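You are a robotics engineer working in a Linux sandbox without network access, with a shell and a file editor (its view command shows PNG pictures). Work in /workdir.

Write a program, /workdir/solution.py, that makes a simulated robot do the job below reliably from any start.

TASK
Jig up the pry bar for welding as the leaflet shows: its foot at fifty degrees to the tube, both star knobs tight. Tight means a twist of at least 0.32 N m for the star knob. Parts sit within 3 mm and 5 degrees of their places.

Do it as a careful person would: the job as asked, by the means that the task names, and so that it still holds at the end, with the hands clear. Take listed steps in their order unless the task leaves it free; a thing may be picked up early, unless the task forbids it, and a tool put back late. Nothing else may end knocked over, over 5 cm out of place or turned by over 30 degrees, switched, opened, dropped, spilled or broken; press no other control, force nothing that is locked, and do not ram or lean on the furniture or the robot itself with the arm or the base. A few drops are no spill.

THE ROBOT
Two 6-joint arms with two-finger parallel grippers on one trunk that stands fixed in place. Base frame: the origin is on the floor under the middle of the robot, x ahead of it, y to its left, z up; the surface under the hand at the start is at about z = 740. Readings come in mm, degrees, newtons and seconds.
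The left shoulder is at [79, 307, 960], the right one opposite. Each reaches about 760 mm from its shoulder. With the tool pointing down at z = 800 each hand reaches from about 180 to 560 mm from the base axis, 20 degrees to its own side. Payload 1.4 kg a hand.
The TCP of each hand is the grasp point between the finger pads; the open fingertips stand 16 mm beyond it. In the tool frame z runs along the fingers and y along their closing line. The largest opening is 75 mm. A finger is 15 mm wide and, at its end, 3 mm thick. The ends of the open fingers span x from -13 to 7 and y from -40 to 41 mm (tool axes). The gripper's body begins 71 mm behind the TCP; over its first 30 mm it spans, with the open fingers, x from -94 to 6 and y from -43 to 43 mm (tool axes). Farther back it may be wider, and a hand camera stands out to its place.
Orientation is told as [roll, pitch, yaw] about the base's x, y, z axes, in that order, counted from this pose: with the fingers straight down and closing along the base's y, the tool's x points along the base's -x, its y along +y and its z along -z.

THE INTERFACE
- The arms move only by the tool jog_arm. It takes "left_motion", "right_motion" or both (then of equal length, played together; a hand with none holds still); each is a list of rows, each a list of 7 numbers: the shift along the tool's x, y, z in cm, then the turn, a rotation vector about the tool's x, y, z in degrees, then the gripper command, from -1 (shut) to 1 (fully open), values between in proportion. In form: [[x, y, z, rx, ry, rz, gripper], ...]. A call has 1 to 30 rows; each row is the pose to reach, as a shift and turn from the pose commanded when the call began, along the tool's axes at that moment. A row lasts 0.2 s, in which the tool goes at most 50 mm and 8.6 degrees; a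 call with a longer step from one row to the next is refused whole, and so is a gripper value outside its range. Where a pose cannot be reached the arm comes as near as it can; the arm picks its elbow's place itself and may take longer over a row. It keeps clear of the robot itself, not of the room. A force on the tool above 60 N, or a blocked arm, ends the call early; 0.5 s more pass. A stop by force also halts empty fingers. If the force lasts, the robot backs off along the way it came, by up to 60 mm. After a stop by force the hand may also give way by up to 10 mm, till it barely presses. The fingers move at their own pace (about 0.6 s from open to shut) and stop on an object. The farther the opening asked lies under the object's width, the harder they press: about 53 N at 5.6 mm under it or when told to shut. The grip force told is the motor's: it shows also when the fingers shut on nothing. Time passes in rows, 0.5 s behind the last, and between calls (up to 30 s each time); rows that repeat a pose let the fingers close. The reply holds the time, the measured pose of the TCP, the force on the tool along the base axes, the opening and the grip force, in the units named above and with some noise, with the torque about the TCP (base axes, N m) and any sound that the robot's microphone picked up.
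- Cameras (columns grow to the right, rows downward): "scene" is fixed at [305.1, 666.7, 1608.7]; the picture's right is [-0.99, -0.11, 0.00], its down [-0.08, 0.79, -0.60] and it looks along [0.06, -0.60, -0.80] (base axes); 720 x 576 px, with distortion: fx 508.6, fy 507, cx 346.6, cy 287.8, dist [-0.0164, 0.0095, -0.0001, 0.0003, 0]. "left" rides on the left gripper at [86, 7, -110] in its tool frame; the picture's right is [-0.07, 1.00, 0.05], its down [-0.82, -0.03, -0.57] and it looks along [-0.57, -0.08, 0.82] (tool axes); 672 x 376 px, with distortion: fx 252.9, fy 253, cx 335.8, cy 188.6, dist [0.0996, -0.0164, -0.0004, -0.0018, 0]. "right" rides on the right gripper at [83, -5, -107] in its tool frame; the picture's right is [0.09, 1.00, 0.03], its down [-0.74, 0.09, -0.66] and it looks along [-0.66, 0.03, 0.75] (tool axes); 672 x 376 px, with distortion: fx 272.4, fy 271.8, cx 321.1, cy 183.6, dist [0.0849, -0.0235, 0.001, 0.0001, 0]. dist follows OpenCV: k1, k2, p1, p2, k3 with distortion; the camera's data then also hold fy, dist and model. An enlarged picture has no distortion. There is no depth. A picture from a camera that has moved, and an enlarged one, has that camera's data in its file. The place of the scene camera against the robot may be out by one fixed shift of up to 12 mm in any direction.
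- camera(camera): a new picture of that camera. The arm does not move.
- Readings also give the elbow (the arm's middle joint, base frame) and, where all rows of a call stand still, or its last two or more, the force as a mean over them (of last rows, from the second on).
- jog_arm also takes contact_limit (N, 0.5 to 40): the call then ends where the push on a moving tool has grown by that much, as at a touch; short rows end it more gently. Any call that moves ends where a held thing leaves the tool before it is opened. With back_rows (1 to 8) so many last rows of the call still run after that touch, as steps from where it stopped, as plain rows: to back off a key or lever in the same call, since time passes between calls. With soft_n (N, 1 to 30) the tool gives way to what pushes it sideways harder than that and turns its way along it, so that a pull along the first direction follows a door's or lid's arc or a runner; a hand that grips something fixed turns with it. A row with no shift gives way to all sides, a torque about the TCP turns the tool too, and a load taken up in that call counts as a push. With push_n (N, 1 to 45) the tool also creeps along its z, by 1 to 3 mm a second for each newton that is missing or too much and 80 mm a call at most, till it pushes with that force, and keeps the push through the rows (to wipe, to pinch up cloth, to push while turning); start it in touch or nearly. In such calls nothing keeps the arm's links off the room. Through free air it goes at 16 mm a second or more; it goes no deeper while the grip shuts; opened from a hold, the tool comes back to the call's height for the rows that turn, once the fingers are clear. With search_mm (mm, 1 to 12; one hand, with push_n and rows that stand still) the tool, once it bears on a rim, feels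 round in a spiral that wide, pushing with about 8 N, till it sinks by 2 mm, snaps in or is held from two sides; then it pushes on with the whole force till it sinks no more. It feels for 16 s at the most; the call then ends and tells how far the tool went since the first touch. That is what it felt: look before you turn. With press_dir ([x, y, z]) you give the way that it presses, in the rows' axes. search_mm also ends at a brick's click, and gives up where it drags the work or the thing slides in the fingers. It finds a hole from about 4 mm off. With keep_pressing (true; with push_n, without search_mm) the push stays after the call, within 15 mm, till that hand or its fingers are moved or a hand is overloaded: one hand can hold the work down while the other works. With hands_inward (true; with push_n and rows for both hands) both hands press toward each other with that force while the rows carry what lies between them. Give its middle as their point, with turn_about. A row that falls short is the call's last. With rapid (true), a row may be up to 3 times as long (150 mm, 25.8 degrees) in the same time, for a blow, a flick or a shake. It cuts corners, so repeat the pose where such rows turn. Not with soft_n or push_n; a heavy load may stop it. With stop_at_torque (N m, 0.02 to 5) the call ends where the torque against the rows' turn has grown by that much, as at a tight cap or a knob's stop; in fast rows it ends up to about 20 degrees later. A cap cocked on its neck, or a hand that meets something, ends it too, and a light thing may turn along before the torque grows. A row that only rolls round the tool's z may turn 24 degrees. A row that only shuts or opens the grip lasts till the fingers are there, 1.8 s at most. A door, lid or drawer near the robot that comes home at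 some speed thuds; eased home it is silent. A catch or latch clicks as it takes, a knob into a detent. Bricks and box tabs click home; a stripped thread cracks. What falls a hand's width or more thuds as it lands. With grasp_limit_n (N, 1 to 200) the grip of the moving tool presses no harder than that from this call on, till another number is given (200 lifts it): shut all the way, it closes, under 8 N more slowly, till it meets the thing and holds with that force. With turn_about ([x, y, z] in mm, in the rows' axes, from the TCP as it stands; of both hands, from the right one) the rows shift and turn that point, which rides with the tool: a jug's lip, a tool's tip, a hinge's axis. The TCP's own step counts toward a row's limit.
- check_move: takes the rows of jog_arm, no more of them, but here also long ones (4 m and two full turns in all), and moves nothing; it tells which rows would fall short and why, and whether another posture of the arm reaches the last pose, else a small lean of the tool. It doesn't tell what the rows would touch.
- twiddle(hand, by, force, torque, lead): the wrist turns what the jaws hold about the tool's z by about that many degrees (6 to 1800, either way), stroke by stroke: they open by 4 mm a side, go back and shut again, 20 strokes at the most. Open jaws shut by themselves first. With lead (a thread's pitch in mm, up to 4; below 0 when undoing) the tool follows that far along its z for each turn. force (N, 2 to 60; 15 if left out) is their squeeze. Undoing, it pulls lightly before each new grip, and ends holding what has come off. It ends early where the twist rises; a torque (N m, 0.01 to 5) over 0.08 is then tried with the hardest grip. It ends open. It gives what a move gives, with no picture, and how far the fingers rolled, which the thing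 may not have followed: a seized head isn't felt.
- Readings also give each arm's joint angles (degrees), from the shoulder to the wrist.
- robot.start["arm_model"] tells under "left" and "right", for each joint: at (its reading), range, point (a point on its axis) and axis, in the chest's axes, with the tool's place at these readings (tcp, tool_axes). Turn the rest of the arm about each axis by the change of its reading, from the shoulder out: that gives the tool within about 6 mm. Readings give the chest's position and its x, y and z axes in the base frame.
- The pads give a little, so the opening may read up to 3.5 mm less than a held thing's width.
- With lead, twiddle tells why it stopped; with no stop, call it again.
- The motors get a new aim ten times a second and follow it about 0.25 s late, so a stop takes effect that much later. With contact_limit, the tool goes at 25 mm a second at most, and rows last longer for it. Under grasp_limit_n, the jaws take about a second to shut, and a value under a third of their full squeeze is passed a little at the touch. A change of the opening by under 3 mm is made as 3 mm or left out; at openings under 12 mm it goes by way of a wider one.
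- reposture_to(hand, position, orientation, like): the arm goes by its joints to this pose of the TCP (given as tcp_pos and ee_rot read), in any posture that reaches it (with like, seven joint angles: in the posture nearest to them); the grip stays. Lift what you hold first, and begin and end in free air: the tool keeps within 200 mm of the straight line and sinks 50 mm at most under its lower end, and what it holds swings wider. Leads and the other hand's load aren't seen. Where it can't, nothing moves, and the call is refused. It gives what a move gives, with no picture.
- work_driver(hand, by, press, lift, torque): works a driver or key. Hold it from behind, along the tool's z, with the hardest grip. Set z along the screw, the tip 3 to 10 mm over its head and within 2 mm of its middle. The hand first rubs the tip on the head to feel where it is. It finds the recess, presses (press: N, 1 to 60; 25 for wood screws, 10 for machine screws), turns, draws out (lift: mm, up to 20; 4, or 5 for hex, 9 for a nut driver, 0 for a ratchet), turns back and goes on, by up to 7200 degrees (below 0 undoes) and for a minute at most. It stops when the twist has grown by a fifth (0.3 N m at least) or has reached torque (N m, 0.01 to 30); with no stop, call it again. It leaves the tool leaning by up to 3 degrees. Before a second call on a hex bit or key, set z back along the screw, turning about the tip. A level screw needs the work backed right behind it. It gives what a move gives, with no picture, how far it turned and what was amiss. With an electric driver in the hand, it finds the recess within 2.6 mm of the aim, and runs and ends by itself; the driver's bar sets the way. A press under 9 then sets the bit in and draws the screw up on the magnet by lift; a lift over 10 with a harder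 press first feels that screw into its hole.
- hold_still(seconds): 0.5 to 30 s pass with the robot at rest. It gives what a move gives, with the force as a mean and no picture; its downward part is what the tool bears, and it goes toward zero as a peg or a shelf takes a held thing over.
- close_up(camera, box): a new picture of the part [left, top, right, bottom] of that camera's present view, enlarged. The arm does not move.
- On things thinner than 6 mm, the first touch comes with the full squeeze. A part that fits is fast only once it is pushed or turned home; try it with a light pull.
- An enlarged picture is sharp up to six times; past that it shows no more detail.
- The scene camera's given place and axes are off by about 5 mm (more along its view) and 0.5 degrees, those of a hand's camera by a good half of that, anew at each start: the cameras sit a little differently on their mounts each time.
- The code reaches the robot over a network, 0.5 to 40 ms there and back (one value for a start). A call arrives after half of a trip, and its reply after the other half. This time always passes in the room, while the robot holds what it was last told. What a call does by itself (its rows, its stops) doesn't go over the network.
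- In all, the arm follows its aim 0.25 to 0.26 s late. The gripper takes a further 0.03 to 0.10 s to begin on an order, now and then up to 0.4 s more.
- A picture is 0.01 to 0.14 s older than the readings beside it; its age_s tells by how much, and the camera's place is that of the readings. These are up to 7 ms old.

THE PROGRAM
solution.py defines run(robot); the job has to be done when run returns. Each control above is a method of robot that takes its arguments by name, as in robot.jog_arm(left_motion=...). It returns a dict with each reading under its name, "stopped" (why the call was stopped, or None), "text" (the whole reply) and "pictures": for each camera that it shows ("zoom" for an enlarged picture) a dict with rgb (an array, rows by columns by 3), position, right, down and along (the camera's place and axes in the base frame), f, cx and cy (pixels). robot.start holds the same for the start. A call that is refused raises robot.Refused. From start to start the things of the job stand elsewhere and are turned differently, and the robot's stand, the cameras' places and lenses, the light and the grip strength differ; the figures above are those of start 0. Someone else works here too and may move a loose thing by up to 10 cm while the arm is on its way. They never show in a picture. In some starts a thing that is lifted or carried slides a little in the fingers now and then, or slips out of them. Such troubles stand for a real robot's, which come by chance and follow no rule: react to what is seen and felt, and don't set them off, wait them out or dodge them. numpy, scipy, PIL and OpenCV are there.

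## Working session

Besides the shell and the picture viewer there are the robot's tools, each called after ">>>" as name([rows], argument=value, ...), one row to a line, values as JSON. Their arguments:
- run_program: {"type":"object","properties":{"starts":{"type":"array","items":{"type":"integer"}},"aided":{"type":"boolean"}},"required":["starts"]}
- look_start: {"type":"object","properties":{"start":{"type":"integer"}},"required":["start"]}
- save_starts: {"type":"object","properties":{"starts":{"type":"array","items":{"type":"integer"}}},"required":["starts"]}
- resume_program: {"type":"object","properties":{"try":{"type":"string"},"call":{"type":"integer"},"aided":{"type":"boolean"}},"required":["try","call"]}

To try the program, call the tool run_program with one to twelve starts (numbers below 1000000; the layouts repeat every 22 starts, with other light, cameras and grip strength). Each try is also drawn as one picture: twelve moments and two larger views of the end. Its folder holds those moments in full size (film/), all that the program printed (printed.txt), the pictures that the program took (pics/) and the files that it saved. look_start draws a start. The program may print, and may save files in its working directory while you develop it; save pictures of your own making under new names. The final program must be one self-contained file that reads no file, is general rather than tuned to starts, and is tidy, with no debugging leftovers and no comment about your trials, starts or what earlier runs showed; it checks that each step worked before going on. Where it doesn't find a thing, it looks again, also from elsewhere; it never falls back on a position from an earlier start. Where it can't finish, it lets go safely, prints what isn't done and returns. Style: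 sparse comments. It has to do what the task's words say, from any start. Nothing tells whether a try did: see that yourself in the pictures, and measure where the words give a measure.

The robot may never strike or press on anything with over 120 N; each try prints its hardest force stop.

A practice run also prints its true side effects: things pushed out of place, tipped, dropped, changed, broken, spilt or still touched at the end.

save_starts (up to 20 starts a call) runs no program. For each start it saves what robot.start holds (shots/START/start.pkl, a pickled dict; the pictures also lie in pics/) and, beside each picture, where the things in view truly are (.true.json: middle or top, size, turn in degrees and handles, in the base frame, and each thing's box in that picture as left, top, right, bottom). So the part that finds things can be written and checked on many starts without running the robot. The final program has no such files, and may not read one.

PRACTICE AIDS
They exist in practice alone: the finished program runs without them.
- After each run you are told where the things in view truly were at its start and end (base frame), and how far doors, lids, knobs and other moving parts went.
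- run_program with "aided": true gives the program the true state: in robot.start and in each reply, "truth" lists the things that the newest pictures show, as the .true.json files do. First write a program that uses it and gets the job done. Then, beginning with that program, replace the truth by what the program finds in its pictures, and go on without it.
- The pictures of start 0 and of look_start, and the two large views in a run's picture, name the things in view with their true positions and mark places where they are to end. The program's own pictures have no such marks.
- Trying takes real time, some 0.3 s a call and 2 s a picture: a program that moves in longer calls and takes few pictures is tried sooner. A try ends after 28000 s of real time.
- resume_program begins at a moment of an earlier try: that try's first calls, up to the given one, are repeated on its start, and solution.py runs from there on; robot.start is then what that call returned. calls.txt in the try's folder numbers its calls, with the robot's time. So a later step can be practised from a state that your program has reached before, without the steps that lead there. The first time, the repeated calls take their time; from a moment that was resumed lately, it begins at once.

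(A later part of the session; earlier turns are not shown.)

```bash
cd /workdir && cat src/d_arm.py
```

```text
# -------------------------------------------------------------------- arms

class Trouble(Exception):
    """A step did not go as planned."""


class Lost(Trouble):
    def __init__(self, part):
        super().__init__(f"the {part.kind} is not where it was")
        self.part = part


OPEN = 75.0
# How far the joints' zeros, the arm's foot, the camera's mount, the sag, the tool and the plate's size may be off.
ERROR_SPREAD = np.r_[0.5, 0.6, 0.7, 3, 1.5, 2, 13, 13, 10, 0.35, 0.5, 0.6, 3, 3, 3, 0.3, 0.3, 0.3,
                     0.1, 0.1, 0.3, 0.2, 1, 2.3, 2.5, 1]
SAG = np.array([0.17, 0.15, 0.62, 0.48])
TRUNK_LEAN = -0.9 * Y
JOINT_PLAY = 0.09


class Arm:
    """One arm: its readings, its moves, and a model of where its hand truly is."""

    def __init__(self, robot, side):
        self.robot, self.side, self.sign = robot, side, 1 if side == "left" else -1
        self.base = np.round(robot.start["chest position"]) + (60, 300 * self.sign, 0)
        self.read(robot.start)
        self.aim, self.opening = self.q, OPEN
        picture = robot.start["pictures"][side]
        self.given_mount = inv(forward(self.base, self.q)) @ camera_pose(picture)
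        self.lens = View(picture, np.eye(4), None)
        self.error, self.fix = np.zeros(len(ERROR_SPREAD)), np.eye(4)
        self.sightings, self.mount_fit = [], None
        self.load, self.grip = None, None
        housing = apply(self.given_mount, box((-12, 12), (-12, 12), (-26, 0)))
        self.fittings = MOTOR + Body.of(housing, rod((-16, 0, -121), housing.mean(0), 6))
        self.fitting_points, self.outline = self.fittings.skin(11), (jaws(OPEN) + self.fittings).skin(18)
        rays = at_height(np.stack(np.meshgrid(np.linspace(-1.05, 1.05, 43), np.linspace(-0.55, 0.55, 23)), -1), 1)
        hidden = jaws(OPEN).hides(apply(self.given_mount, 300 * rays.reshape(-1, 3)), self.given_mount[:3, 3], -4)
        self.window = np.float32(~hidden).reshape(rays.shape[:2])

    def read(self, reply):
        R = Rotation.from_euler("xyz", reply[self.side + "_ee_rot"], degrees=True).as_matrix()
        self.q = inverse(self.base, pose(reply[self.side + "_tcp_pos"], R @ np.diag([-1, 1, -1])))[0]
        self.width = reply[self.side + "_width"]
        self.reply = reply

    def read_picture(self, picture):
        """A picture tells the arm's posture afresh."""
        self.q = inverse(self.base, camera_pose(picture) @ inv(self.given_mount))[0]

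    def foot(self, error):
        return self.fix @ pose(self.base + error[6:9], rot(TRUNK_LEAN + error[9:12]))

    @staticmethod
    def flex(q, error):
        """By how much the joints truly stand off their readings."""
        lift, elbow, pitch = np.moveaxis(np.radians(np.cumsum(q[..., 1:4], -1)), -1, 0)
        swing, none = np.radians(q[..., 4]), 0 * lift
        hand = np.sin(pitch) * np.cos(swing)
        fore = np.sin(elbow - np.radians(FOREARM_BEND)) + 0.3 * hand - 1
        levers = np.stack([none, 1.5 * np.sin(lift) + fore, fore, hand, np.cos(pitch) * np.sin(swing), none], -1)
        drift = nudge(q, error[22:25] + (4.19 * error[3], -0.77 * error[5], -0.77 * error[3]))
        drift /= np.maximum(np.abs(drift).max(-1, keepdims=True) / 8.6, 1)
        return error[:6] + levers * np.r_[0, SAG + error[18:22], 0] + drift

    def frames(self, q, error=None):
        error = self.error if error is None else error
        return self.foot(error) @ np.array(link_frames(0 * X, q + self.flex(q, error)))

    def tool_at(self, q, error=None):
        return self.frames(q, error)[-1]

    @property
    def tool(self):
        return self.tool_at(self.q)

    def mount(self, error=None):
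        error = self.error if error is None else error
        return shifted(turned(self.given_mount, error[15:18], self.given_mount[:3, 3]), error[12:15])

    def joints(self, T, rounds=6):
        """The joint readings that truly bring the tool to these poses, and their margin to the joints' ends."""
        true, margin = inverse(0 * X, inv(self.foot(self.error)) @ T)
        q = true
        for _ in range(rounds):
            q = true - self.flex(q, self.error)
        straight = (np.minimum(q, true)[..., 2] - FOREARM_BEND - 10) / 2
        ends = np.minimum(q - LOW, HIGH - q).min(-1)
        return q, np.min([ends - 6 * (ends < 1), straight, margin + 1], 0)

    def body(self, q=None, fittings=True):
        frames = self.frames(self.q if q is None else q)
        hand = (jaws(self.width) + (self.fittings if fittings else Body())).moved(frames[-1])
        return sum((link.moved(frame) for link, frame in zip(LINKS, frames)), hand)

    def cargo(self):
        return self.load.shape.body.moved(self.tool @ self.grip) if self.load else Body()

    def note(self, view, fit):
        """Keeps where a picture of a known thing shows the hand's camera to have been."""
        nudged = self.tool_at(view.q + JOINT_PLAY * np.eye(6)) @ inv(self.tool_at(view.q))
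        play = np.c_[apply(nudged, [fit.centre])[:, 0] - fit.centre, rotvec(nudged)]
        whiten = np.linalg.inv(np.linalg.cholesky(fit.covariance + play.T @ play))
        self.sightings.append((view.q, inv(view.T) @ fit.motion, fit.centre, whiten))

    def note_fingers(self, views):
        """Finds the camera's place on the hand from where it sees the open fingers."""
        for view in views:
            view.T, view.robot_body = self.given_mount, Body()
        fingers = Thing("finger", finger_shape(OPEN), np.eye(4))
        fit = Fit([fingers], views, spread=(6, 0.3), reaches=(9, 5, 2.5, 1))
        fit.covariance += np.diag(np.repeat((0.3, 0.3), 3) ** 2)
        self.mount_fit = fit if fit.support > 0.35 else None

    def calibrate(self, origin, size_spread=1e-5):
        """Fits the model to all sightings; returns by what factor the plate is larger than assumed."""
        q, seen, centres, whiten = (np.array(column) for column in zip(*self.sightings))
        self.fix = np.eye(4)

        def misses(x):
            error = x * ERROR_SPREAD
            cameras = self.tool_at(q, error) @ self.mount(error)
            cameras[:, :3, 3] = origin + (cameras[:, :3, 3] - origin) / (1 + error[-1] * size_spread)
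            motion = cameras @ seen
            table = (whiten @ np.c_[apply(motion, centres[:, None])[:, 0] - centres, rotvec(motion)][..., None])[..., 0]
            if self.mount_fit:
                fit = self.mount_fit
                motion = self.mount(error) @ inv(self.given_mount) @ fit.motion
                miss = np.r_[apply(motion, fit.centre) - fit.centre, rotvec(motion)]
                table = np.vstack([table, np.linalg.solve(np.linalg.cholesky(fit.covariance), miss)])
            return table

        x = np.zeros(len(ERROR_SPREAD))
        for tolerance in (1e7, 1e4, 500, 60, 25, 25):
            table = misses(x)
            weight = np.repeat(1 / (1 + (table ** 2).sum(1) / tolerance), 6)
            J = np.stack([(misses(x + step) - table).ravel() / 1e-3 for step in 1e-3 * np.eye(len(x))], 1)
            x = x - np.linalg.solve(J.T @ (J * weight[:, None]) + np.eye(len(x)), J.T @ (weight * table.ravel()) + x)
        self.error = x * ERROR_SPREAD
        return 1 + self.error[-1] * size_spread

    def play(self, path, **options):
        steps = inv(forward(self.base, self.aim)) @ forward(self.base, path)
        motion = np.c_[steps[:, :3, 3] / 10, rotvec(steps), np.full(len(path), 2 * self.opening / OPEN - 1)]
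        try:
            self.read(self.robot.jog_arm(**{self.side + "_motion": motion.tolist()}, **options))
        except self.robot.Refused as refusal:
            raise Trouble(f"a move of the {self.side} arm was refused: {refusal}") from None
        stopped = self.reply["stopped"] or "out of reach" * ("out of reach" in self.reply["text"])
        self.aim = self.q if stopped else path[-1]
        return stopped

    def send(self, path, **options):
        """Plays joint waypoints, one a row; returns why the arm stopped early, if it did."""
        path = np.reshape(path, (-1, 6))
        for rows in np.array_split(path, -(-len(path) // 30)):
            if stopped := self.play(rows, **options):
                break
        if stopped and self.load:
            self.play([self.aim] * 4)
        if self.load and self.width < 2.5:
            raise Lost(self.unload())
        return stopped

    def unload(self):
        part, self.load = self.load, None
        part.T = self.tool @ self.grip
        return part

    def rows(self, corners, step=45.0, turn=8.0):
        """Waypoints through the corners of a joint path that start and end gently."""
        fine = np.concatenate([np.linspace(a, b, 30) for a, b in zip([self.aim] + list(corners), corners)])
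        tools = forward(self.base, fine)
        distance, angle = gap(tools[:-1], tools[1:])
        clock = np.r_[0, np.cumsum(np.maximum(distance / step, angle / turn) + 1e-9)]
        count = int(np.ceil(clock[-1] + 0.99))
        pace = np.r_[0.5, np.ones(count - 2), 0.5] if count > 1 else np.ones(1)
        times = np.cumsum(pace) / pace.sum() * clock[-1]
        return np.stack([np.interp(times, clock, column) for column in fine.T], 1)

    def move(self, corners, **options):
        stopped = self.send(self.rows(corners, *((30, 6) if self.load else ())), **options)
        if stopped:
            raise Trouble(f"the {self.side} arm was stopped: {stopped}")

    def line(self, T, step=12.0, **options):
        """Moves the tool straight to a pose, as far as the arm reaches; returns why it stopped early, if it did."""
        distance, angle = gap(self.tool, T)
        q, margin = self.joints(blend(self.tool, T, np.linspace(0, 1, int(max(distance / step, angle / 5)) + 2)))
        return self.send(q[1:max(np.cumprod(margin > min(margin[0] - 1, -2)).sum(), 2)], **options)

    def reach(self, T, tolerance=3.0):
        """Moves the tool straight to a pose and makes up for the joints' lag."""
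        stopped, target = self.line(T), self.aim
        for _ in range(4):
            if not stopped and gap(self.tool, self.tool_at(target))[0] > tolerance:
                stopped = self.send(target + np.clip(self.aim - self.q, -1, 1))
        if stopped:
            raise Trouble(f"the {self.side} arm was stopped: {stopped}")

    def displaced(self, shift, turn, about):
        """The arm's aim changed by small steps, wherever the tool has got to."""
        aim = self.tool_at(self.aim)
        return self.aim + self.joints(shifted(turned(aim, turn, about), shift))[0] - self.joints(aim)[0]

    def shift(self, shift, turn=0 * X, about=0 * X):
        return self.send(self.rows([self.displaced(shift, turn, about)], 8))

    def open(self, opening):
        self.opening = min(opening, OPEN)
        self.send(self.aim)
```

```bash
cd /workdir && cat src/e_room.py
```

```text
# -------------------------------------------------------------------- room

BENCH_GUESS = 740.0
AREA = np.array([(130.0, -580), (880, 800)])
WORK_RADIUS = 655.0
JOINT_REACH = np.array([6, 6, 5, 3, 3, 2])
FINGER_SKIN = np.vstack([Body.of(FINGER[0]).skin(3.5), Body.of(*FINGER[1:]).skin(7)])
PALM_SKIN = PALM.skin(11)
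LINK_SKINS = [link.skin(28) for link in LINKS]


def jaw_points(width):
    finger = FINGER_SKIN + Y * width / 2
    return np.vstack([finger, finger * (1, -1, 1), PALM_SKIN])


class Room:
    """The two arms, the cameras, and all that is known to stand on the bench."""

    def __init__(self, robot):
        self.robot, self.rng = robot, np.random.default_rng(0)
        self.arms = [Arm(robot, "left"), Arm(robot, "right")]
        picture = robot.start["pictures"]["scene"]
        self.scene = View(picture, camera_pose(picture), None)
        self.bench = BENCH_GUESS
        self.plate, self.leaflet, self.fixtures, self.parts, self.seated = None, None, [], [], []
        self.berths, self.shapes = {}, {}

    def other(self, arm):
        return self.arms[arm is self.arms[0]]

    def things(self, *left_out):
        """Everything that is known to stand on the bench."""
        left_out += tuple(arm.load for arm in self.arms)
        return [thing for thing in self.fixtures + self.parts if thing not in left_out]

    def standing(self, *left_out):
        return Body(solid for thing in self.things(*left_out) for solid in thing.body.solids)

    def top_at(self, spot):
        """The height of the bench, board or plate under a spot."""
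        heights = self.bench + np.arange(0.5, 32)
        solid = sum((thing.body for thing in self.fixtures), Body()).distance(at_height(spot[:2]) + heights[:, None] * Z) < 0
        return self.bench + solid.sum()

    def in_the_way_of(self, arm):
        other = self.other(arm)
        return self.standing() + other.body() + other.cargo() + TRUNK

    def elbow_room(self, points):
        """How far points lie inside the space that is free of walls: round the robot, and round the jig."""
        xy, side = points[..., :2], self.scene.eye[1]
        own = np.min([xy[..., 1] - min(-440, side), max(440, side) - xy[..., 1], 480 - xy[..., 0]], 0)
        return np.maximum(own, WORK_RADIUS - norm(xy - self.plate.T[:2, 3])) if self.plate else own

    def clearance(self, arm, q, obstacles, floor=None, hand=True):
        """How far the arm and its load stay from everything, itself included, in each of these postures."""
        frames = arm.frames(np.reshape(q, (-1, 6)))
        outline = arm.outline - np.outer(np.sign(arm.outline[:, 1]) * (arm.outline[:, 2] > -58), Y) * (OPEN - arm.width) / 2
        outline = np.vstack([outline, apply(arm.grip, arm.load.shape.skin)]) if arm.load and hand else outline
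        outer = apply(frames[-1], outline)
        points = np.concatenate([outer] * hand + [apply(frames[i], LINK_SKINS[i]) for i in (2, 3)], 1)
        gaps = [obstacles.distance(points).min(1), self.elbow_room(points).min(1) + 25,
                points[..., 2].min(1) - (self.bench if floor is None else floor)]
        gaps += [2 * TRUNK.distance(apply(forward(arm.base, np.reshape(q, (-1, 6))), outline)).min(1) - 8]
        far_out = outer[:, norm(outline + TOOL) > 80]
        gaps += [LINKS[i].distance(apply(inv(frames[i]), far_out)).min(1) + 15 for i in range(3)]
        wrist_reach = (inv(frames[0]) @ frames[4])[:, 0, 3]
        return np.min(gaps + [wrist_reach - 50], 0)

    def path(self, arm, goal, margin):
        """Corners of a joint path to a posture that keeps the margin, or as much of it as its ends allow."""
        obstacles, start = self.in_the_way_of(arm), arm.q
        ends = arm.tool_at(np.array([start, goal]))
        snug = np.minimum(self.clearance(arm, [start, goal], obstacles), margin)

        def free(a, b):
            q = np.linspace(a, b, 4 + int(np.abs(b - a) @ JOINT_REACH / 20))
            for some in (q[::-6], q):
                distance, angle = gap(ends[:, None], arm.tool_at(some)[None])
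                need = np.minimum(snug[:, None] - 3 + (distance + angle) * margin / 250, margin).min(0)
                if (self.clearance(arm, some, obstacles) < need).any():
                    return False
            return True

        def exits(length):
            for branches, T in zip(trees, ends):
                for way in (Z, -T[:3, 2]):
                    q, spare = arm.joints(shifted(T, length * way))
                    q = q if spare > 0 else np.clip(branches[0][0] - (0, length / 7, 0, 0, 0, 0), LOW, HIGH)
                    yield q

        def detours():
            for length in (40, 90, 160):
                yield from exits(length)
            for attempt in range(120):
                via = start + self.rng.uniform(0, 1, 6) * (goal - start) + self.rng.normal(0, 8 + attempt / 4, 6)
                yield np.clip(via + (0, -20, 5, 0, 0, 0), LOW + (4, 4, 27, 4, 4, 4), HIGH - 4)

        trees = [[[start]], [[goal]]]
        if free(start, goal):
            return [goal]
        for via in detours():
            links = [next((branch + [via] for branch in branches[:7] + branches[7:][-3:] if free(branch[-1], via)), None)
                     for branches in trees]
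            if all(links):
                return links[0][1:] + links[1][-2::-1]
            for branches, link in zip(trees, links):
                branches += [link] * bool(link)
        return None

    def travel(self, arm, goal):
        """Takes the arm to a posture along a path that touches nothing."""
        goal = np.clip(goal, LOW + 1, HIGH - 1)
        corners = self.path(arm, goal, 25) or self.path(arm, goal, 12)
        if not corners:
            raise Trouble(f"the {arm.side} arm finds no free path")
        arm.fix = np.eye(4)
        arm.move(corners)

    def choose_berth(self, arm, spots):
        """A posture clear of the work that hides few of these spots from the scene camera."""
        q = self.rng.uniform((0, -70, 70, 0, 0, -60), (135, 45, 160, 82, 0, 60), (500, 6)) * (arm.sign, 1, 1, 1, 1, 1)
        q = np.vstack([self.berths.get(arm, q[0]), q])
        hand = apply(arm.tool_at(q), arm.outline)
        compact = (norm((hand - arm.base)[..., :2]).max(1) < 400) & (hand[..., 0].max(1) < 330)
        aside = ((hand[..., 1] * arm.sign).min(1) > 400) & bool(self.plate)
        q = q[compact | aside]
        q = q[self.clearance(arm, q, self.standing() + TRUNK, self.bench + 130) > 35][:70]
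        hidden = [arm.body(posture).hides(spots, self.scene.eye, -15).mean() for posture in q]
        return q[np.argmin(hidden + np.minimum(norm(q - arm.q), 50) / 2000 + np.abs(q[:, 0] - 60 * arm.sign) / 3000)]

    def clear_view(self, spots):
        for arm in self.arms:
            self.berths[arm] = self.choose_berth(arm, spots)
            self.park(arm)

    def parked(self, arm):
        return arm.body(self.berths[arm])

    def park(self, arm):
        if np.abs(arm.q - self.berths[arm]).max() > 3:
            self.travel(arm, self.berths[arm])

    def picture(self, arm, frame):
        """A close-up by an arm's camera, or by the scene camera if no arm is given."""
        reply = self.robot.close_up(camera=arm.side if arm else "scene", box=[float(v) for v in np.ravel(frame)])
        if arm:
            arm.read_picture(reply["pictures"]["zoom"])
        robot_body = sum((a.body(fittings=a is not arm) for a in self.arms), TRUNK)
        return View(reply["pictures"]["zoom"], self.camera(arm).T, robot_body, arm)

    def camera(self, arm):
        if arm is None:
            return self.scene
        arm.lens.T = arm.tool @ arm.mount()
        return arm.lens

    def picture_of(self, arm, points, border=8.0):
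        """A close-up of these points with a border in mm, or None if the camera does not face them."""
        lens = self.camera(arm)
        pixels = lens.project(points)
        border = border * lens.f / norm(points - lens.eye).min() + 3
        low, high = np.clip([pixels.min(0) - border, pixels.max(0) + border], 0, lens.size)
        if (high - low).min() < border:
            return None
        half = lens.size / 2 * max(((high - low) / lens.size).max(), 1 / 7)
        middle = np.clip((low + high) / 2, half, lens.size - half)
        return self.picture(arm, [middle - half, middle + half])

    def viewpoints(self, arm, target, distance, slant, count=1500, above=17.0):
        """Postures in which the hand's camera sees the target over its fingers."""
        angles = self.rng.uniform((-180, 180 - slant[1], -180), (180, 180 - slant[0], 180), (count, 3))
        R = Rotation.from_euler("ZYZ", angles, degrees=True).as_matrix()
        cameras = pose(target - R[..., 2] * self.rng.uniform(*distance, (count, 1)), R @ rot(-above * X))
        q, margin = arm.joints(cameras @ inv(arm.mount()))
        return q[margin > 5]

    def go_to_first(self, arm, postures, floor):
        """Goes to the first of these postures that is free and can be reached."""
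        obstacles = self.in_the_way_of(arm)
        free = (q for q in postures[:150] if self.clearance(arm, q, obstacles, floor)[0] > 30)
        for q in itertools.islice(free, 3):
            try:
                self.travel(arm, q)
                return True
            except Trouble:
                continue
        return False

    def outlook(self, arm, cameras, spots):
        """What the hand's camera, from each of these poses, would tell about each spot, as a 3 x 3 matrix."""
        local, rays = apply(inv(cameras), spots), spots - cameras[:, None, :3, 3]
        free = lookup(arm.window, (local[..., :2] / np.maximum(local[..., 2:], 1) + (1.05, 0.55)) * 20)
        way = unit(rays)
        weight = free * np.minimum(250 / norm(rays), 1.2) ** 2 * np.interp(-way[..., 2], (0.5, 0.75, 0.97, 1), (0, 1, 1, 0.5))
        return weight[..., None, None] * (np.eye(3) - way[..., None] * way[..., None, :])

    def tour(self, arm, spots, count, distance, floor, knowledge):
        """Takes the hand's camera to places that show the spots from many sides, and halts at each."""
        aims = spots[self.rng.integers(len(spots), size=8000)]
        q = self.viewpoints(arm, aims, distance, (5, 50), len(aims))
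        q = q[np.abs(q[:, 4]) < 50][:400]
        q = q[self.clearance(arm, q, self.in_the_way_of(arm), floor) > 30] if len(q) else q
        outlooks, chosen = self.outlook(arm, arm.tool_at(q) @ arm.mount(), spots) if len(q) else [], []
        for _ in range(min(count, len(q))):
            best = np.log(np.linalg.det(knowledge + outlooks)).sum(1).argmax()
            knowledge += outlooks[best]
            outlooks[best] = 0
            chosen.append(q[best])
        while chosen:
            chosen.sort(key=lambda posture: -norm((posture - arm.q) * (2, 1, 1, 1, 1, 1)))
            if self.go_to_first(arm, [chosen.pop()], floor):
                yield

    def likely_spots(self, count):
        side = self.rng.normal((0, 380, 0), (150, 130, 0), (count, 3)) * self.rng.choice([-1, 1], (count, 1))
        spots = at_height(self.plate.T[:2, 3], self.bench + 20) + side @ self.leaflet.T[:3, :3].T
        return spots[((spots[:, :2] > AREA[0]) & (spots[:, :2] < AREA[1])).all(1)]

    def scene_pictures(self, area):
        xs, ys = (np.linspace(low, high, int((high - low) / 380) + 2) for low, high in area.T)
        return [self.picture_of(None, box(x, y, [self.bench + 20]), 0) for x in zip(xs, xs[1:]) for y in zip(ys, ys[1:])]

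    def survey(self, area, spots, count, distance):
        """Pictures of an area of the bench by the scene camera, and of some spots in it by each hand's camera."""
        self.clear_view(spots)
        views, knowledge = self.scene_pictures(area), np.tile(0.3 * np.eye(3), (len(spots), 1, 1))
        for arm in self.arms:
            for _ in self.tour(arm, spots, count, distance, self.bench + 85, knowledge):
                views.append(self.picture_of(arm, spots, 50))
            self.park(arm)
        return [view for view in views if view]

    def survey_patch(self, centre, radius, count):
        area = centre[:2] + np.array([[-radius - 50], [radius + 50]])
        spots = at_height(circle(radius * self.rng.uniform(0.1, 1, 60), 60, centre[:2]), self.bench + 25)
        return self.survey(area, spots, count, (160 + radius / 3, 340)), area

    def spot_plate(self):
        """A fit of the plate, at its drawn size, to the scene camera's picture."""
        height = BENCH_GUESS + PLATE_TOP
        for xs, ys in (((270, 720), (-220, 470)), ((180, 760), (-450, 200)), ((180, 760), (0, 700))) * 2:
            self.clear_view(self.rng.uniform((xs[0], ys[0], height), (xs[1], ys[1], height), (200, 3)))
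            view = self.picture_of(None, box(xs, ys, [height]))
            guesses = plate_guesses(view, height) if view else []
            if len(guesses):
                fit = self.refit_plate(seek_plate(view, guesses, 1.0, self.rng))
                if fit.found[0] > 250 and fit.support > 0.5:
                    return fit
        raise Trouble("the jig plate is not to be seen")

    def refit_plate(self, rough):
        view = self.picture_of(None, apply(rough.T, MARK_POINTS))
        return Fit([Plate(rough.T, 1.0)], [view], spread=(20, 5), reaches=(6, 3, 1.5)) if view else rough

    def level_on(self, fit):
        """Levels the room's frame on the plate; its size follows from the guessed height until the arms know better."""
        eye = self.scene.eye
        scale = (eye[2] - BENCH_GUESS - PLATE_TOP) / (eye[2] - fit.T[2, 3])
        seen = pose(eye + (fit.T[:3, 3] - eye) * scale, fit.T[:3, :3])
        level = pose(seen[:3, 3]) @ spin(heading(seen[:3, 0]))
        self.scene.T, fit.T = level @ inv(seen) @ self.scene.T, level @ inv(seen) @ fit.T
        self.plate = Plate(level, scale)
        whole = self.picture(None, [(0, 0), self.scene.size])
        self.leaflet = seek_leaflet(whole, at_height(level[:2, 3], self.bench), self.rng)
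        self.fixtures = [self.plate, self.leaflet]

    def find_plate(self):
        fit = self.spot_plate()
        self.level_on(fit)
        self.clear_view(np.vstack([apply(self.plate.T, MARK_POINTS[::2]), self.likely_spots(150)]))
        self.level_on(max(fit, self.refit_plate(fit), key=lambda each: each.found[0]))

    def sight_plate(self, arm, lost=False):
        """Looks at the plate through the hand's camera and improves the arm's model by it."""
        plate = self.plate
        view = self.picture_of(arm, apply(plate.T, MARK_POINTS * plate.scale), 40 if lost else 5)
        if view is None:
            return None
        if lost:
            turns, shifts = self.rng.normal(0, 3.2, (6000, 3)), self.rng.normal(0, 8, (6000, 3))
            share = self.rng.uniform(0, 1.5, (6000, 1))
            guesses = shifted(turned(plate.T, turns * share, arm.tool[:3, 3]), shifts * share)
            fit = seek_plate(view, guesses, plate.scale, self.rng)
            fit.motion = fit.T @ inv(plate.T)
        else:
            fit = Fit([plate], [view], self.standing(plate), (3, 1), (3, 1.5, 1))
        if fit.found[0] < (300 if lost else 80) or fit.support < 0.45:
            return None
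        arm.note(view, fit)
        return fit

    def learn_arms(self):
        """Looks at the plate from several sides to learn each arm's errors and the plate's size."""
        origin, factors = self.plate.T[:3, 3], []
        for arm in self.arms:
            tried, fingers = [], []
            while len(arm.sightings) < 8 and len(tried) < 16:
                q = self.viewpoints(arm, origin, (230, 400), (5, 50), 4000, 12)
                q = q[np.abs(q[:, 4]) < 55]
                novelty = norm((q[:, None] - tried) * (2, 1, 1, 1, 1.5, 0.6)).min(1) if tried else -norm(q[:, 4:])
                order = np.argsort(-novelty)
                reached = self.go_to_first(arm, q[order], self.bench + 75)
                tried.append(arm.q if reached else q[order[0]])
                if reached and self.sight_plate(arm, lost=True):
                    if len(fingers) < 3:
                        fingers.append(self.picture_of(arm, apply(arm.tool, box((-30, 6), (-48, 48), (-12, 16))), 4))
                        arm.note_fingers(fingers)
                    factor = arm.calibrate(origin, 0.015)
            if len(arm.sightings) < 4:
                raise Trouble(f"the {arm.side} hand's camera does not find the plate")
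            factors.append(factor)
            self.park(arm)
        return factors

    def rescale(self, factor):
        origin = self.plate.T[:3, 3]

        def grown(T):
            return pose(origin + (T[:3, 3] - origin) * factor, T[:3, :3])

        self.scene.T = grown(self.scene.T)
        self.plate = self.fixtures[0] = Plate(self.plate.T, self.plate.scale * factor)
        self.bench = origin[2] - PLATE_TOP * self.plate.scale
        self.shapes = part_shapes(self.plate.scale)
        for arm in self.arms:
            arm.sightings = [(q, inv(grown(inv(seen))), *rest) for q, seen, *rest in arm.sightings]
            arm.calibrate(origin)

    def recalibrate(self, views, landmarks):
        """Improves the arms' models by what these pictures show of known things."""
        for arm in self.arms:
            own = [view for view in views if view.arm is arm]
            for view, thing in itertools.product(own, landmarks):
                fit = Fit([thing], [view], self.standing(thing), (8, 1.5), (12, 6, 3, 1.5))
                if fit.found[0] > 400 and fit.support > 0.5:
                    arm.note(view, fit)
            arm.calibrate(self.plate.T[:3, 3])
            for view in own:
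                view.T = arm.tool_at(view.q) @ arm.mount()
```

```bash
cd /workdir && cat src/f_search.py src/g_plan.py
```

```text
# ------------------------------------------------------------ finding things

MERIT, SUPPORT = operator.attrgetter("merit"), operator.attrgetter("support")


def best_views(views, centre, radius, cover, count=6):
    """The pictures that show a place best, each from another side."""
    spots = centre + at_height(np.vstack([circle(radius, 6), circle(radius / 2, 6)]))
    ranked, chosen = [], []
    for view in views:
        inside, ray = view.inside(view.project(spots), 6), view.eye - centre
        if inside.any():
            seen = inside & ~(cover + view.robot_body).hides(spots + 25 * unit(ray), view.eye)
            ranked.append((seen.mean() * min(view.f / norm(ray), 1.6) * min(unit(ray)[2] / 0.6, 1) ** 2, view, inside))
    for quality, view, inside in sorted(ranked, key=lambda row: -row[0]):
        shown = np.any([inside & False] + [other for earlier, other in chosen if norm(earlier.eye - view.eye) < 3], 0)
        if quality > 0.2 and (inside & ~shown).mean() > 0.2:
            chosen.append((view, inside))
    return [view for view, _ in chosen[:count]]


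def plausible(shape, floor, known, centre):
    """A penalty for poses that sink into something or hang in the air."""
    near = known.between(centre, centre + Z, shape.radius + 60)
    probes = shape.skin[distinct(shape.skin, 30, shape.radius / 2.5)]

    def penalty(poses):
        points = apply(poses, probes)
        lowest = np.minimum(points[..., 2] - floor, near.distance(points, 20)).min(1)
        return 0.02 * np.maximum(-lowest - 3, 0) + 0.005 * np.clip(lowest - 5, 0, 15)

    return penalty


def resting_poses(room, shape, spot, leeway, count):
    """Random poses near a spot, most of them lying flat on whatever is there."""
    rng = room.rng
    rests, tilts = (np.array(column) for column in zip(*shape.rests))
    R = rests[rng.choice(len(rests), count, p=tilts / tilts.sum()), :3, :3]
    R[::4], R[1::4] = rot(rng.normal(0, 300, (len(R[::4]), 3))), np.eye(3)
    R[::3] = rot(rng.normal(0, 10, (len(R[::3]), 3))) @ R[::3]
    R = rot(rng.uniform(0, 360, (count, 1)) * Z) @ R
    poses = pose(spot + rng.normal(0, leeway, (count, 3)) - R @ shape.centre, R)
    lowest = (poses[:, 2, :3] @ shape.corners.T).min(1) + poses[:, 2, 3]
    poses[1::2, 2, 3] += room.top_at(spot) - lowest[1::2]
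    return poses


def match(room, kind, shape, poses, views, known):
    """The best fit of a thing that can be reached from some rough poses; its merit tells how sure it is."""
    centres = apply(poses, [shape.centre])[:, 0]
    spot, turn = centres.mean(0), min(300 / shape.radius, 10)
    leeway = 15 + np.percentile(norm(centres - spot), 90)
    gallery = Gallery(kind, shape, spot, best_views(views, spot, shape.radius, known), known, leeway)
    penalty = plausible(shape, room.bench, known, spot)
    stages = [(70, 25, 3.5, 1.3 * turn), (35, 30, 2.5, turn), (16, 40, 1.6, 0.7 * turn), (8, 50, 1, 0.4 * turn),
              (3, 60, 0.6, 0.25 * turn)]
    poses, scores = climb(lambda tried: gallery.score(tried) - penalty(tried), poses, stages, room.rng, shape)
    things = [Thing(kind, shape, T) for T in poses]
    for thing, score in zip(things, scores):
        if score > max(0.12, 0.85 * scores[0]):
            near = best_views(views, thing.centre, shape.radius, known)
            fit = Fit([thing], near, known, slack=1.0)
            thing.T = fit.T
            sunk = (known.distance(apply(fit.T, shape.filling[0][:100])) < -2).mean()
            support = fit.found.sum() / (fit.expected.sum() + 0.6 * shape.aspects[3].mean())
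            thing.merit = support + 0.4 * min(score, 0.5) - 2 * sunk - max(0.3 - thing.paint_share(near, known), 0)
    return max(things, key=MERIT)


KIT = {"block": 1, "strap": 2, "saddle": 2, "pin": 3, "tube": 1, "knob": 2, "chill": 1, "foot": 1, "sleeve": 1}


class Search:
    """Looks for things in some pictures of a part of the bench."""

    def __init__(self, room, views, area=AREA):
        self.room, self.views = room, views
        low, high = at_height(area[0], room.bench - 4), at_height(area[1], room.bench + 104)
        self.evidence = Evidence(views, low, high, room.leaflet.body)
        for thing in room.things(room.leaflet):
            self.evidence.explain(thing)

    def within(self, reach, height=-9.0):
        """A test for spots that lie over or near the things known so far."""
        known, bench = self.room.standing(self.room.leaflet), self.room.bench

        def test(spots):
            near = known.distance(at_height(spots[:, :2], bench + 10), reach + 1) < reach
            return near & (np.minimum(known.distance(spots, 15), spots[:, 2] - bench) > height) if height > 0 else near

        return test

    def proposals(self, kind, shape, reach):
        """Sets of rough poses: at blobs of the thing's colour, at dark holes, and along level edges."""
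        room, evidence, wanted = self.room, self.evidence, self.within(reach)
        if kind in COLOURS:
            for spot in evidence.blobs(COLOURS[kind], shape.radius, wanted, 10):
                yield resting_poses(room, shape, spot, 3 + shape.radius / 7, int(4 * shape.radius ** 2))
        if shape.mouths:
            for spot in evidence.blobs(hollow, 14, self.within(reach, 10), 20):
                R = rot(room.rng.normal(0, 6, (2000, 3))) @ rot(room.rng.uniform(0, 360, (2000, 1)) * Z)
                yield pose(spot + room.rng.normal(0, (1.5, 1.5, 4), (2000, 3)) - R @ shape.mouths[1], R)
        rests = [T for T, tilt in shape.rests if tilt > 12] + [np.eye(4)]
        flips = turned(np.eye(4), np.array([0 * X, 180 * X, 180 * Y, 180 * Z]), shape.centre)
        for T in evidence.level_poses(shape, rests, room.bench + np.r_[-4, 45], wanted, 12, room.rng):
            yield T @ flips
        if kind not in COLOURS:
            for spot in evidence.blobs(dusky, min(shape.radius, 50), self.within(reach, 10), 8):
                yield resting_poses(room, shape, spot, 3 + shape.radius / 7, 15000)

    def part(self, kind, reach, sure):
        """The likeliest further part of a kind, no farther than the reach from the things known."""
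        room, shape = self.room, self.room.shapes[kind]
        best, known = Thing(kind, shape, room.plate.T), room.standing()
        for poses in self.proposals(kind, shape, reach):
            thing = match(room, kind, shape, poses, self.views, known)
            if 0.45 < thing.merit < 0.85:
                again = match(room, kind, shape, resting_poses(room, shape, thing.centre, 7, 6000), self.views, known)
                thing = max(thing, again, key=MERIT)
            best = max(best, thing, key=MERIT)
            if best.merit > sure:
                break
        return best

    def board(self, shapes, sure):
        """Finds a board, of one of these shapes, that lies flat on the bench."""
        room, known = self.room, self.room.standing()
        for _ in range(3):
            found = []
            for shape in shapes:
                heights = room.bench + np.r_[-6, 6]
                seeds = self.evidence.level_poses(shape, [np.eye(4)], heights, self.within(400), 4, room.rng)
                for T, turn in itertools.product(seeds, (0, 180)):
                    board = Thing("board", shape, pose(at_height(T[:2, 3], room.bench)) @ spin(heading(T[:3, 0]) + turn))
                    views = best_views(self.views, board.centre, 120, known)
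                    fit = Fit([board], views, known, FLAT, (10, 5, 2), [3.0 * bool(view.arm) for view in views])
                    board.T, board.merit = fit.T, fit.found.sum() / (fit.expected.sum() + 1000)
                    found += [board] * int(board.merit > sure)
            if found:
                return self.accept(max(found, key=MERIT), room.fixtures)
        return None

    def accept(self, thing, among):
        among.append(thing)
        self.evidence.explain(thing)
        return thing

    def parts(self, sure):
        """Adds the missing parts that it is sure of; returns the best guesses for the others."""
        guesses = []
        for reach in (150, 400):
            guesses = []
            for kind in missing_kinds(self.room):
                if not any(guess.kind == kind for guess in guesses):
                    thing = self.part(kind, reach, sure)
                    self.accept(thing, self.room.parts) if thing.merit > sure else guesses.append(thing)
        return guesses


def missing_kinds(room):
    return [kind for kind, count in KIT.items() for _ in range(count - sum(part.kind == kind for part in room.parts))]


# ---------------------------------------------------------------- planning

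ROUND = spin(np.arange(0, 360, 15.0))
# The poses of a part that cannot be told from the plain one.
SYMMETRY = {"pin": ROUND, "chill": ROUND, "saddle": ROUND[::12], "knob": ROUND[::4],
            "sleeve": np.vstack([ROUND, turned(ROUND, 180 * X, 17 * Z)])}
# How far each part goes down between first meeting the jig and sitting in its place.
DEPTH = {"chill": 12, "saddle": 12, "pin": 13, "block": 12, "tube": 17, "sleeve": 20, "foot": 35, "strap": 23, "knob": 6}
WEIGHT = {"tube": 4.0, "foot": 6.5, "block": 4.0, "strap": 2.0, "saddle": 1.5}
# The ways in which the jaws can close on a part, each with the spots to close on.
PINCHES = {
    "pin": [(Y, box([0], [0], (-7, 6, 16, 26)))],
    "chill": [(Y, box([0], [0], (-6.5, 7.5))), (Z, [(11, 0, 7)])],
    "saddle": [(X, [(0, 0, 8), (0, 19, 8), (0, 24, 20), (0, 0, -6.5)]), (Y, box((0, 7), [0], (7, 14, 21))),
               (Y, box((-6, 0, 6), [24], [21]))],
    "block": [(rot(-3 * Z) @ Y, box((0, 13, 26, 40), [0], (7, 19))), (Z, box((0, 17, 34, 52), (-10, 10), [13]))],
    "tube": [(Y, box((-125, -94, -62, -36, -12), [0], [10])), (Z, box((-94, -62, -30), (-12, 12), [10]))],
    "sleeve": [(Y, box([0], [0], (17, 28))), (Z, [(0, 0, 17)])],
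    "foot": [(Y, box((16, 31), [-12], (5, 22, 39))), (rot(6.75 * Z) @ Y, box((52, 69), [-10], (5, 22, 39))),
             (Z, box((36, 52, 68), [-10], [22]))],
    "strap": [(X, box([0], (-30, -10, 10, 34), [40])), (X, box([0], [36], (8, 24))), (Z, box([0], (-35, -14, 14), [40]))],
    "knob": [(Y, [(0, 0, 15)]), (X, [(0, 0, 15)]), (Z, [(13, 0, 15)])],
}
PAD = np.array([(x, 0, TIP - z) for z in np.r_[1:27:2, 29:66:4] for x in np.arange(5, -6.5 - 0.9 * z, -2 - 3 * (z > 27))])
PLAY = 8.0

Hold = collections.namedtuple("Hold", "cost grip width pose")
Route = collections.namedtuple("Route", "cost legs pose", defaults=[None])


def symmetry(kind, scale):
    poses = SYMMETRY.get(kind, ROUND[:1])
    return pose(poses[:, :3, 3] * scale, poses[:, :3, :3])


def pinches(kind, shape, scale):
    """The sound grips on a part: what speaks against each, the tool's pose in the part's frame, and the width."""
    rows, weight = [], shape.filling[0].mean(0)
    turns = (rot(np.outer(np.arange(0, 360, 15), Y))[:, None] @ rot([0 * Z, 180 * Z])).reshape(-1, 3, 3)
    depths = pose(np.outer(np.array([2.5, 6, 11]) - TIP, Z))
    for way, spots in PINCHES[kind]:
        for spot in np.multiply(spots, scale):
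            on_axis = len(SYMMETRY.get(kind, ())) > 1 and norm(spot[:2]) == 0
            R = rot(align(Y, way) * (way[1] < 1)) @ turns[::1 + on_axis]
            grips = (pose(spot, R)[:, None] @ depths).reshape(-1, 4, 4)
            solids = shape.body.solids[:2] if kind == "saddle" and spot @ way > 20 else shape.body.solids
            first, last = Body(solids).span(apply(grips, PAD), way)
            low, high = first.min(1, keepdims=True), last.max(1, keepdims=True)
            give = 1.2 + 3 * (0.9 < way[1] < 1)
            touch = (first < low + give) & (last > high - give) & (PAD[:, 2] > -12)
            if kind in ("pin", "chill", "sleeve") and way[2] == 0:
                touch &= np.abs(apply(grips, PAD)[..., 0]) < 1.5
            count = touch.sum(1, keepdims=True) + 1e-6
            middle = touch @ PAD / count
            spread = (norm(PAD - middle[:, None]) * touch).sum(1) / count[:, 0] + 1e-6
            lever = norm(np.cross(apply(grips, middle[:, None])[:, 0] - weight, way))
            grips = shifted(grips, (low + high) / 2 * way)
            cost = (5 + WEIGHT.get(kind, 0.8) * lever / 12) / spread + 1.5 * way[2]
            sound = (spread > 1.5) & (high - low < OPEN - PLAY)[:, 0] & (shape.body.distance(apply(grips, PALM_SKIN)).min(1) > 5)
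            rows += zip(cost[sound], grips[sound], (high - low)[sound, 0])
    return [np.array(column) for column in zip(*rows)]


def hand_cloud(arm, widths):
    """Points on the hand at each of these openings, and the room that each point wants."""
    shut = np.vstack([jaw_points(0), arm.fitting_points])
    opened = np.vstack([jaw_points(1), arm.fitting_points]) - shut
    return np.float32(shut + np.multiply.outer(widths, opened)), 0.035 * norm(shut - TIP * Z)


def slack(arm, tools, widths, obstacles, floor=-np.inf):
    """How much more room than it wants the hand has at each of these poses."""
    cloud, wanted = hand_cloud(arm, np.broadcast_to(widths, len(tools)))
    spare = np.full(len(tools), 8.0)
    for step in (9, 1):
        i = np.flatnonzero(spare > -3)
        points = apply(np.float32(tools[i]), cloud[i, ::step])
        spare[i] = (np.minimum(obstacles.distance(points, 14), points[..., 2] - floor) - wanted[::step]).min(1)
    return spare


def shortfall(value, enough, unit_size, least):
    return np.where(value < least, np.inf, (np.maximum(enough - value, 0) / unit_size) ** 2)


def backed(tool, distance):
    return tool @ pose(-distance * Z)


def varied(holds, count):
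    """The best holds that differ from each other."""
    holds = sorted((hold for hold in holds if hold.cost < np.inf), key=COST)
    grips = np.reshape([hold.grip for hold in holds], (-1, 4, 4))
    return [holds[i] for i in distinct((grips[:, :3] * (25, 0, 30, 1)).reshape(-1, 12), count, 9.5)]


COST = operator.attrgetter("cost")


class Planner:
    """Chooses the grips by which a part gets from where it is to its place, from hand to hand if need be."""

    def __init__(self, room, kind):
        self.room, self.kind, self.shape = room, kind, room.shapes[kind]
        self.costs, self.grips, self.widths = pinches(kind, self.shape, room.plate.scale)
        self.symmetry, self.plain_costs = symmetry(kind, room.plate.scale), self.costs

    def refresh(self):
        self.costs = self.plain_costs

    def tire_of(self, grip):
        """Makes a grip and its like dearer, so that a repeated attempt comes to use another."""
        distance, angle = gap(self.grips, grip)
        self.costs = self.costs + 1.0 * (distance + angle < 20)

    def holds(self, arm, poses, obstacles, placing, held=None):
        """The holds that an arm can have on the part at any of these poses: with any grip, or with the one it has."""
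        costs, grips, widths = (np.array([value]) for value in held[:3]) if held else (self.costs, self.grips, self.widths)
        leeway = 3.0 * bool(held)
        tools = shifted(poses, leeway * Z)[:, None] @ grips
        s, g = np.nonzero((tools[..., 2, 2] < 0.1) & (inverse(arm.base, tools)[1] > -15))
        if not len(s):
            return []
        tools, openings = tools[s, g], widths[g] + PLAY
        q, margin = arm.joints(np.array([tools, shifted(tools, (DEPTH[self.kind] + 12) * Z), backed(tools, 35)]), 3)
        margin = (margin + [[0], [2], [2]]).min(0)
        elevation = unit((tools @ arm.given_mount - tools)[:, :3, 3])[:, 2]
        cost = costs[g] + (angle_between(tools[:, :3, 2], -Z) / 50) ** 2 + shortfall(margin, 7, 5, 0.5 - leeway)
        cost += shortfall(elevation, 0.55, 0.3 if placing else 0.5, -0.2)
        i = np.flatnonzero(cost < np.inf)
        cost[i] += shortfall(slack(arm, tools[i], openings[i], obstacles, self.room.bench), 3.5, 2.5, -0.5 - leeway / 2)
        i = np.argsort(cost)[:np.isfinite(cost).sum()]
        i = i[np.unique(g[i] * 4 + s[i] % 4, return_index=True)[1]]
        if len(i):
            gaps = self.room.clearance(arm, q[:, i], obstacles + self.room.parked(self.room.other(arm)), hand=False)
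            cost[i] += shortfall(gaps.reshape(3, -1).min(0), 30, 14, 3 - leeway)
            cost[i] += shortfall(slack(arm, backed(tools[i], 20), openings[i], obstacles), 2, 2.5, -1 - leeway / 2)
        return sorted((Hold(cost[k], grips[g[k]], widths[g[k]], poses[s[k]]) for k in i if cost[k] < np.inf), key=COST)

    def partners(self, arm, hold, others):
        """What it costs to join a hold with each of the other hand's, and that hand's grip in doing so."""
        taker = self.room.other(arm)
        grips = self.symmetry[:, None] @ np.array([other.grip for other in others])
        widths = np.array([other.width for other in others]) + PLAY
        local = inv(hold.grip) @ grips
        s, g = np.nonzero(local[..., 2, 2] < 0.6)
        cost = np.full(grips.shape[:2], np.inf)
        cost[s, g] = 4 + shortfall(slack(taker, local[s, g], widths[g], jaws(hold.width + 3) + arm.fittings), 6, 2.5, 0.5)
        return cost.min(0), grips[cost.argmin(0), np.arange(len(others))]

    def meeting(self, arm, grip, other_grip):
        """A pose in the air, low over the work, at which both hands can have these grips on the part."""
        room, hands = self.room, ((arm, grip), (self.room.other(arm), other_grip))
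        spots = room.rng.uniform((300, -150, room.bench + 90), (540, 200, room.bench + 280), (12000, 3))
        R = Rotation.from_quat(room.rng.normal(size=(len(spots), 4))).as_matrix()
        poses = pose(spots - R @ self.shape.centre, R)
        for hand, held in hands:
            poses = poses[inverse(hand.base, poses @ held)[1] > 4]
        if not len(poses):
            return None
        q, margin = zip(*[hand.joints(np.array([poses @ held, backed(poses @ held, 60)]), 2) for hand, held in hands])
        centres = apply(poses, [self.shape.centre])[:, 0]
        cost = shortfall(np.min(margin, (0, 1)), 18, 8, 3) + centres[:, 2] / 60 + norm(centres - room.plate.centre) / 100
        cost += sum(np.maximum((poses @ held)[:, 2, 2], 0) for _, held in hands)
        obstacles = room.standing() + TRUNK
        for i in np.argsort(cost)[:min(80, np.isfinite(cost).sum())]:
            if obstacles.distance(apply(poses[i], self.shape.skin)).min() > 30 and all(
                    room.clearance(hand, q[k][:, i], obstacles).min() > 25
                    and room.clearance(hand, q[k][:, i], room.other(hand).body(q[1 - k][0, i]), hand=False).min() > 20
                    for k, (hand, _) in enumerate(hands)):
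                return poses[i]
        return None

    def extended(self, route, others):
        """The routes that go on from this one by handing the part over."""
        arm, hold = route.legs[-1]
        costs, grips = self.partners(arm, hold, others) if others else ((), ())
        return [Route(route.cost + cost + other.cost, route.legs + [(self.room.other(arm), other._replace(grip=grip))])
                for cost, grip, other in zip(costs, grips, others) if cost < np.inf]

    def routes(self, starts, ends):
        """Chains of holds that lead from a starting hold to a final one, the cheapest first."""
        found, chains = [], []
        for arm, holds in starts.items():
            final = {hold.grip.tobytes(): hold for hold in ends[arm][::-1]}
            found += [Route(hold.cost + end.cost, [(arm, hold)], end.pose)
                      for hold in holds if (end := final.get(hold.grip.tobytes()))]
            chains += [Route(hold.cost, [(arm, hold)]) for hold in varied(holds, 14)]
        finals = {arm: varied(holds, 40) for arm, holds in ends.items()}
        free = varied(map(Hold, self.costs, self.grips, self.widths, self.grips), 120)
        for _ in range(3):
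            bound = min([chain.cost for chain in chains], default=np.inf) + 5
            yield from sorted((route for route in found if route.cost < bound), key=COST)[:6]
            found = [route for route in found if route.cost >= bound]
            found += [route for chain in chains for route in self.extended(chain, finals[self.room.other(chain.legs[-1][0])])]
            yield from sorted((route for route in found if route.cost < bound + 6), key=COST)[:6]
            found = [route for route in found if route.cost >= bound + 6]
            longer = {id(route.legs[-1][1].pose): route for route in sorted(
                (route for chain in chains for route in self.extended(chain, free)), key=COST, reverse=True)}
            chains = sorted(longer.values(), key=COST)[:30]
        yield from sorted((route for route in found if route.cost < np.inf), key=COST)[:20]

    def route(self, starts, ends):
        """The cheapest route whose handovers can be reached, with the pose to which the part goes first."""
        for route in self.routes(starts, ends):
            meetings = [self.meeting(arm, a.grip, b.grip) for (arm, a), (_, b) in zip(route.legs, route.legs[1:])]
            if all(meeting is not None for meeting in meetings):
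                return route._replace(pose=meetings[0]) if meetings else route
        return None
```

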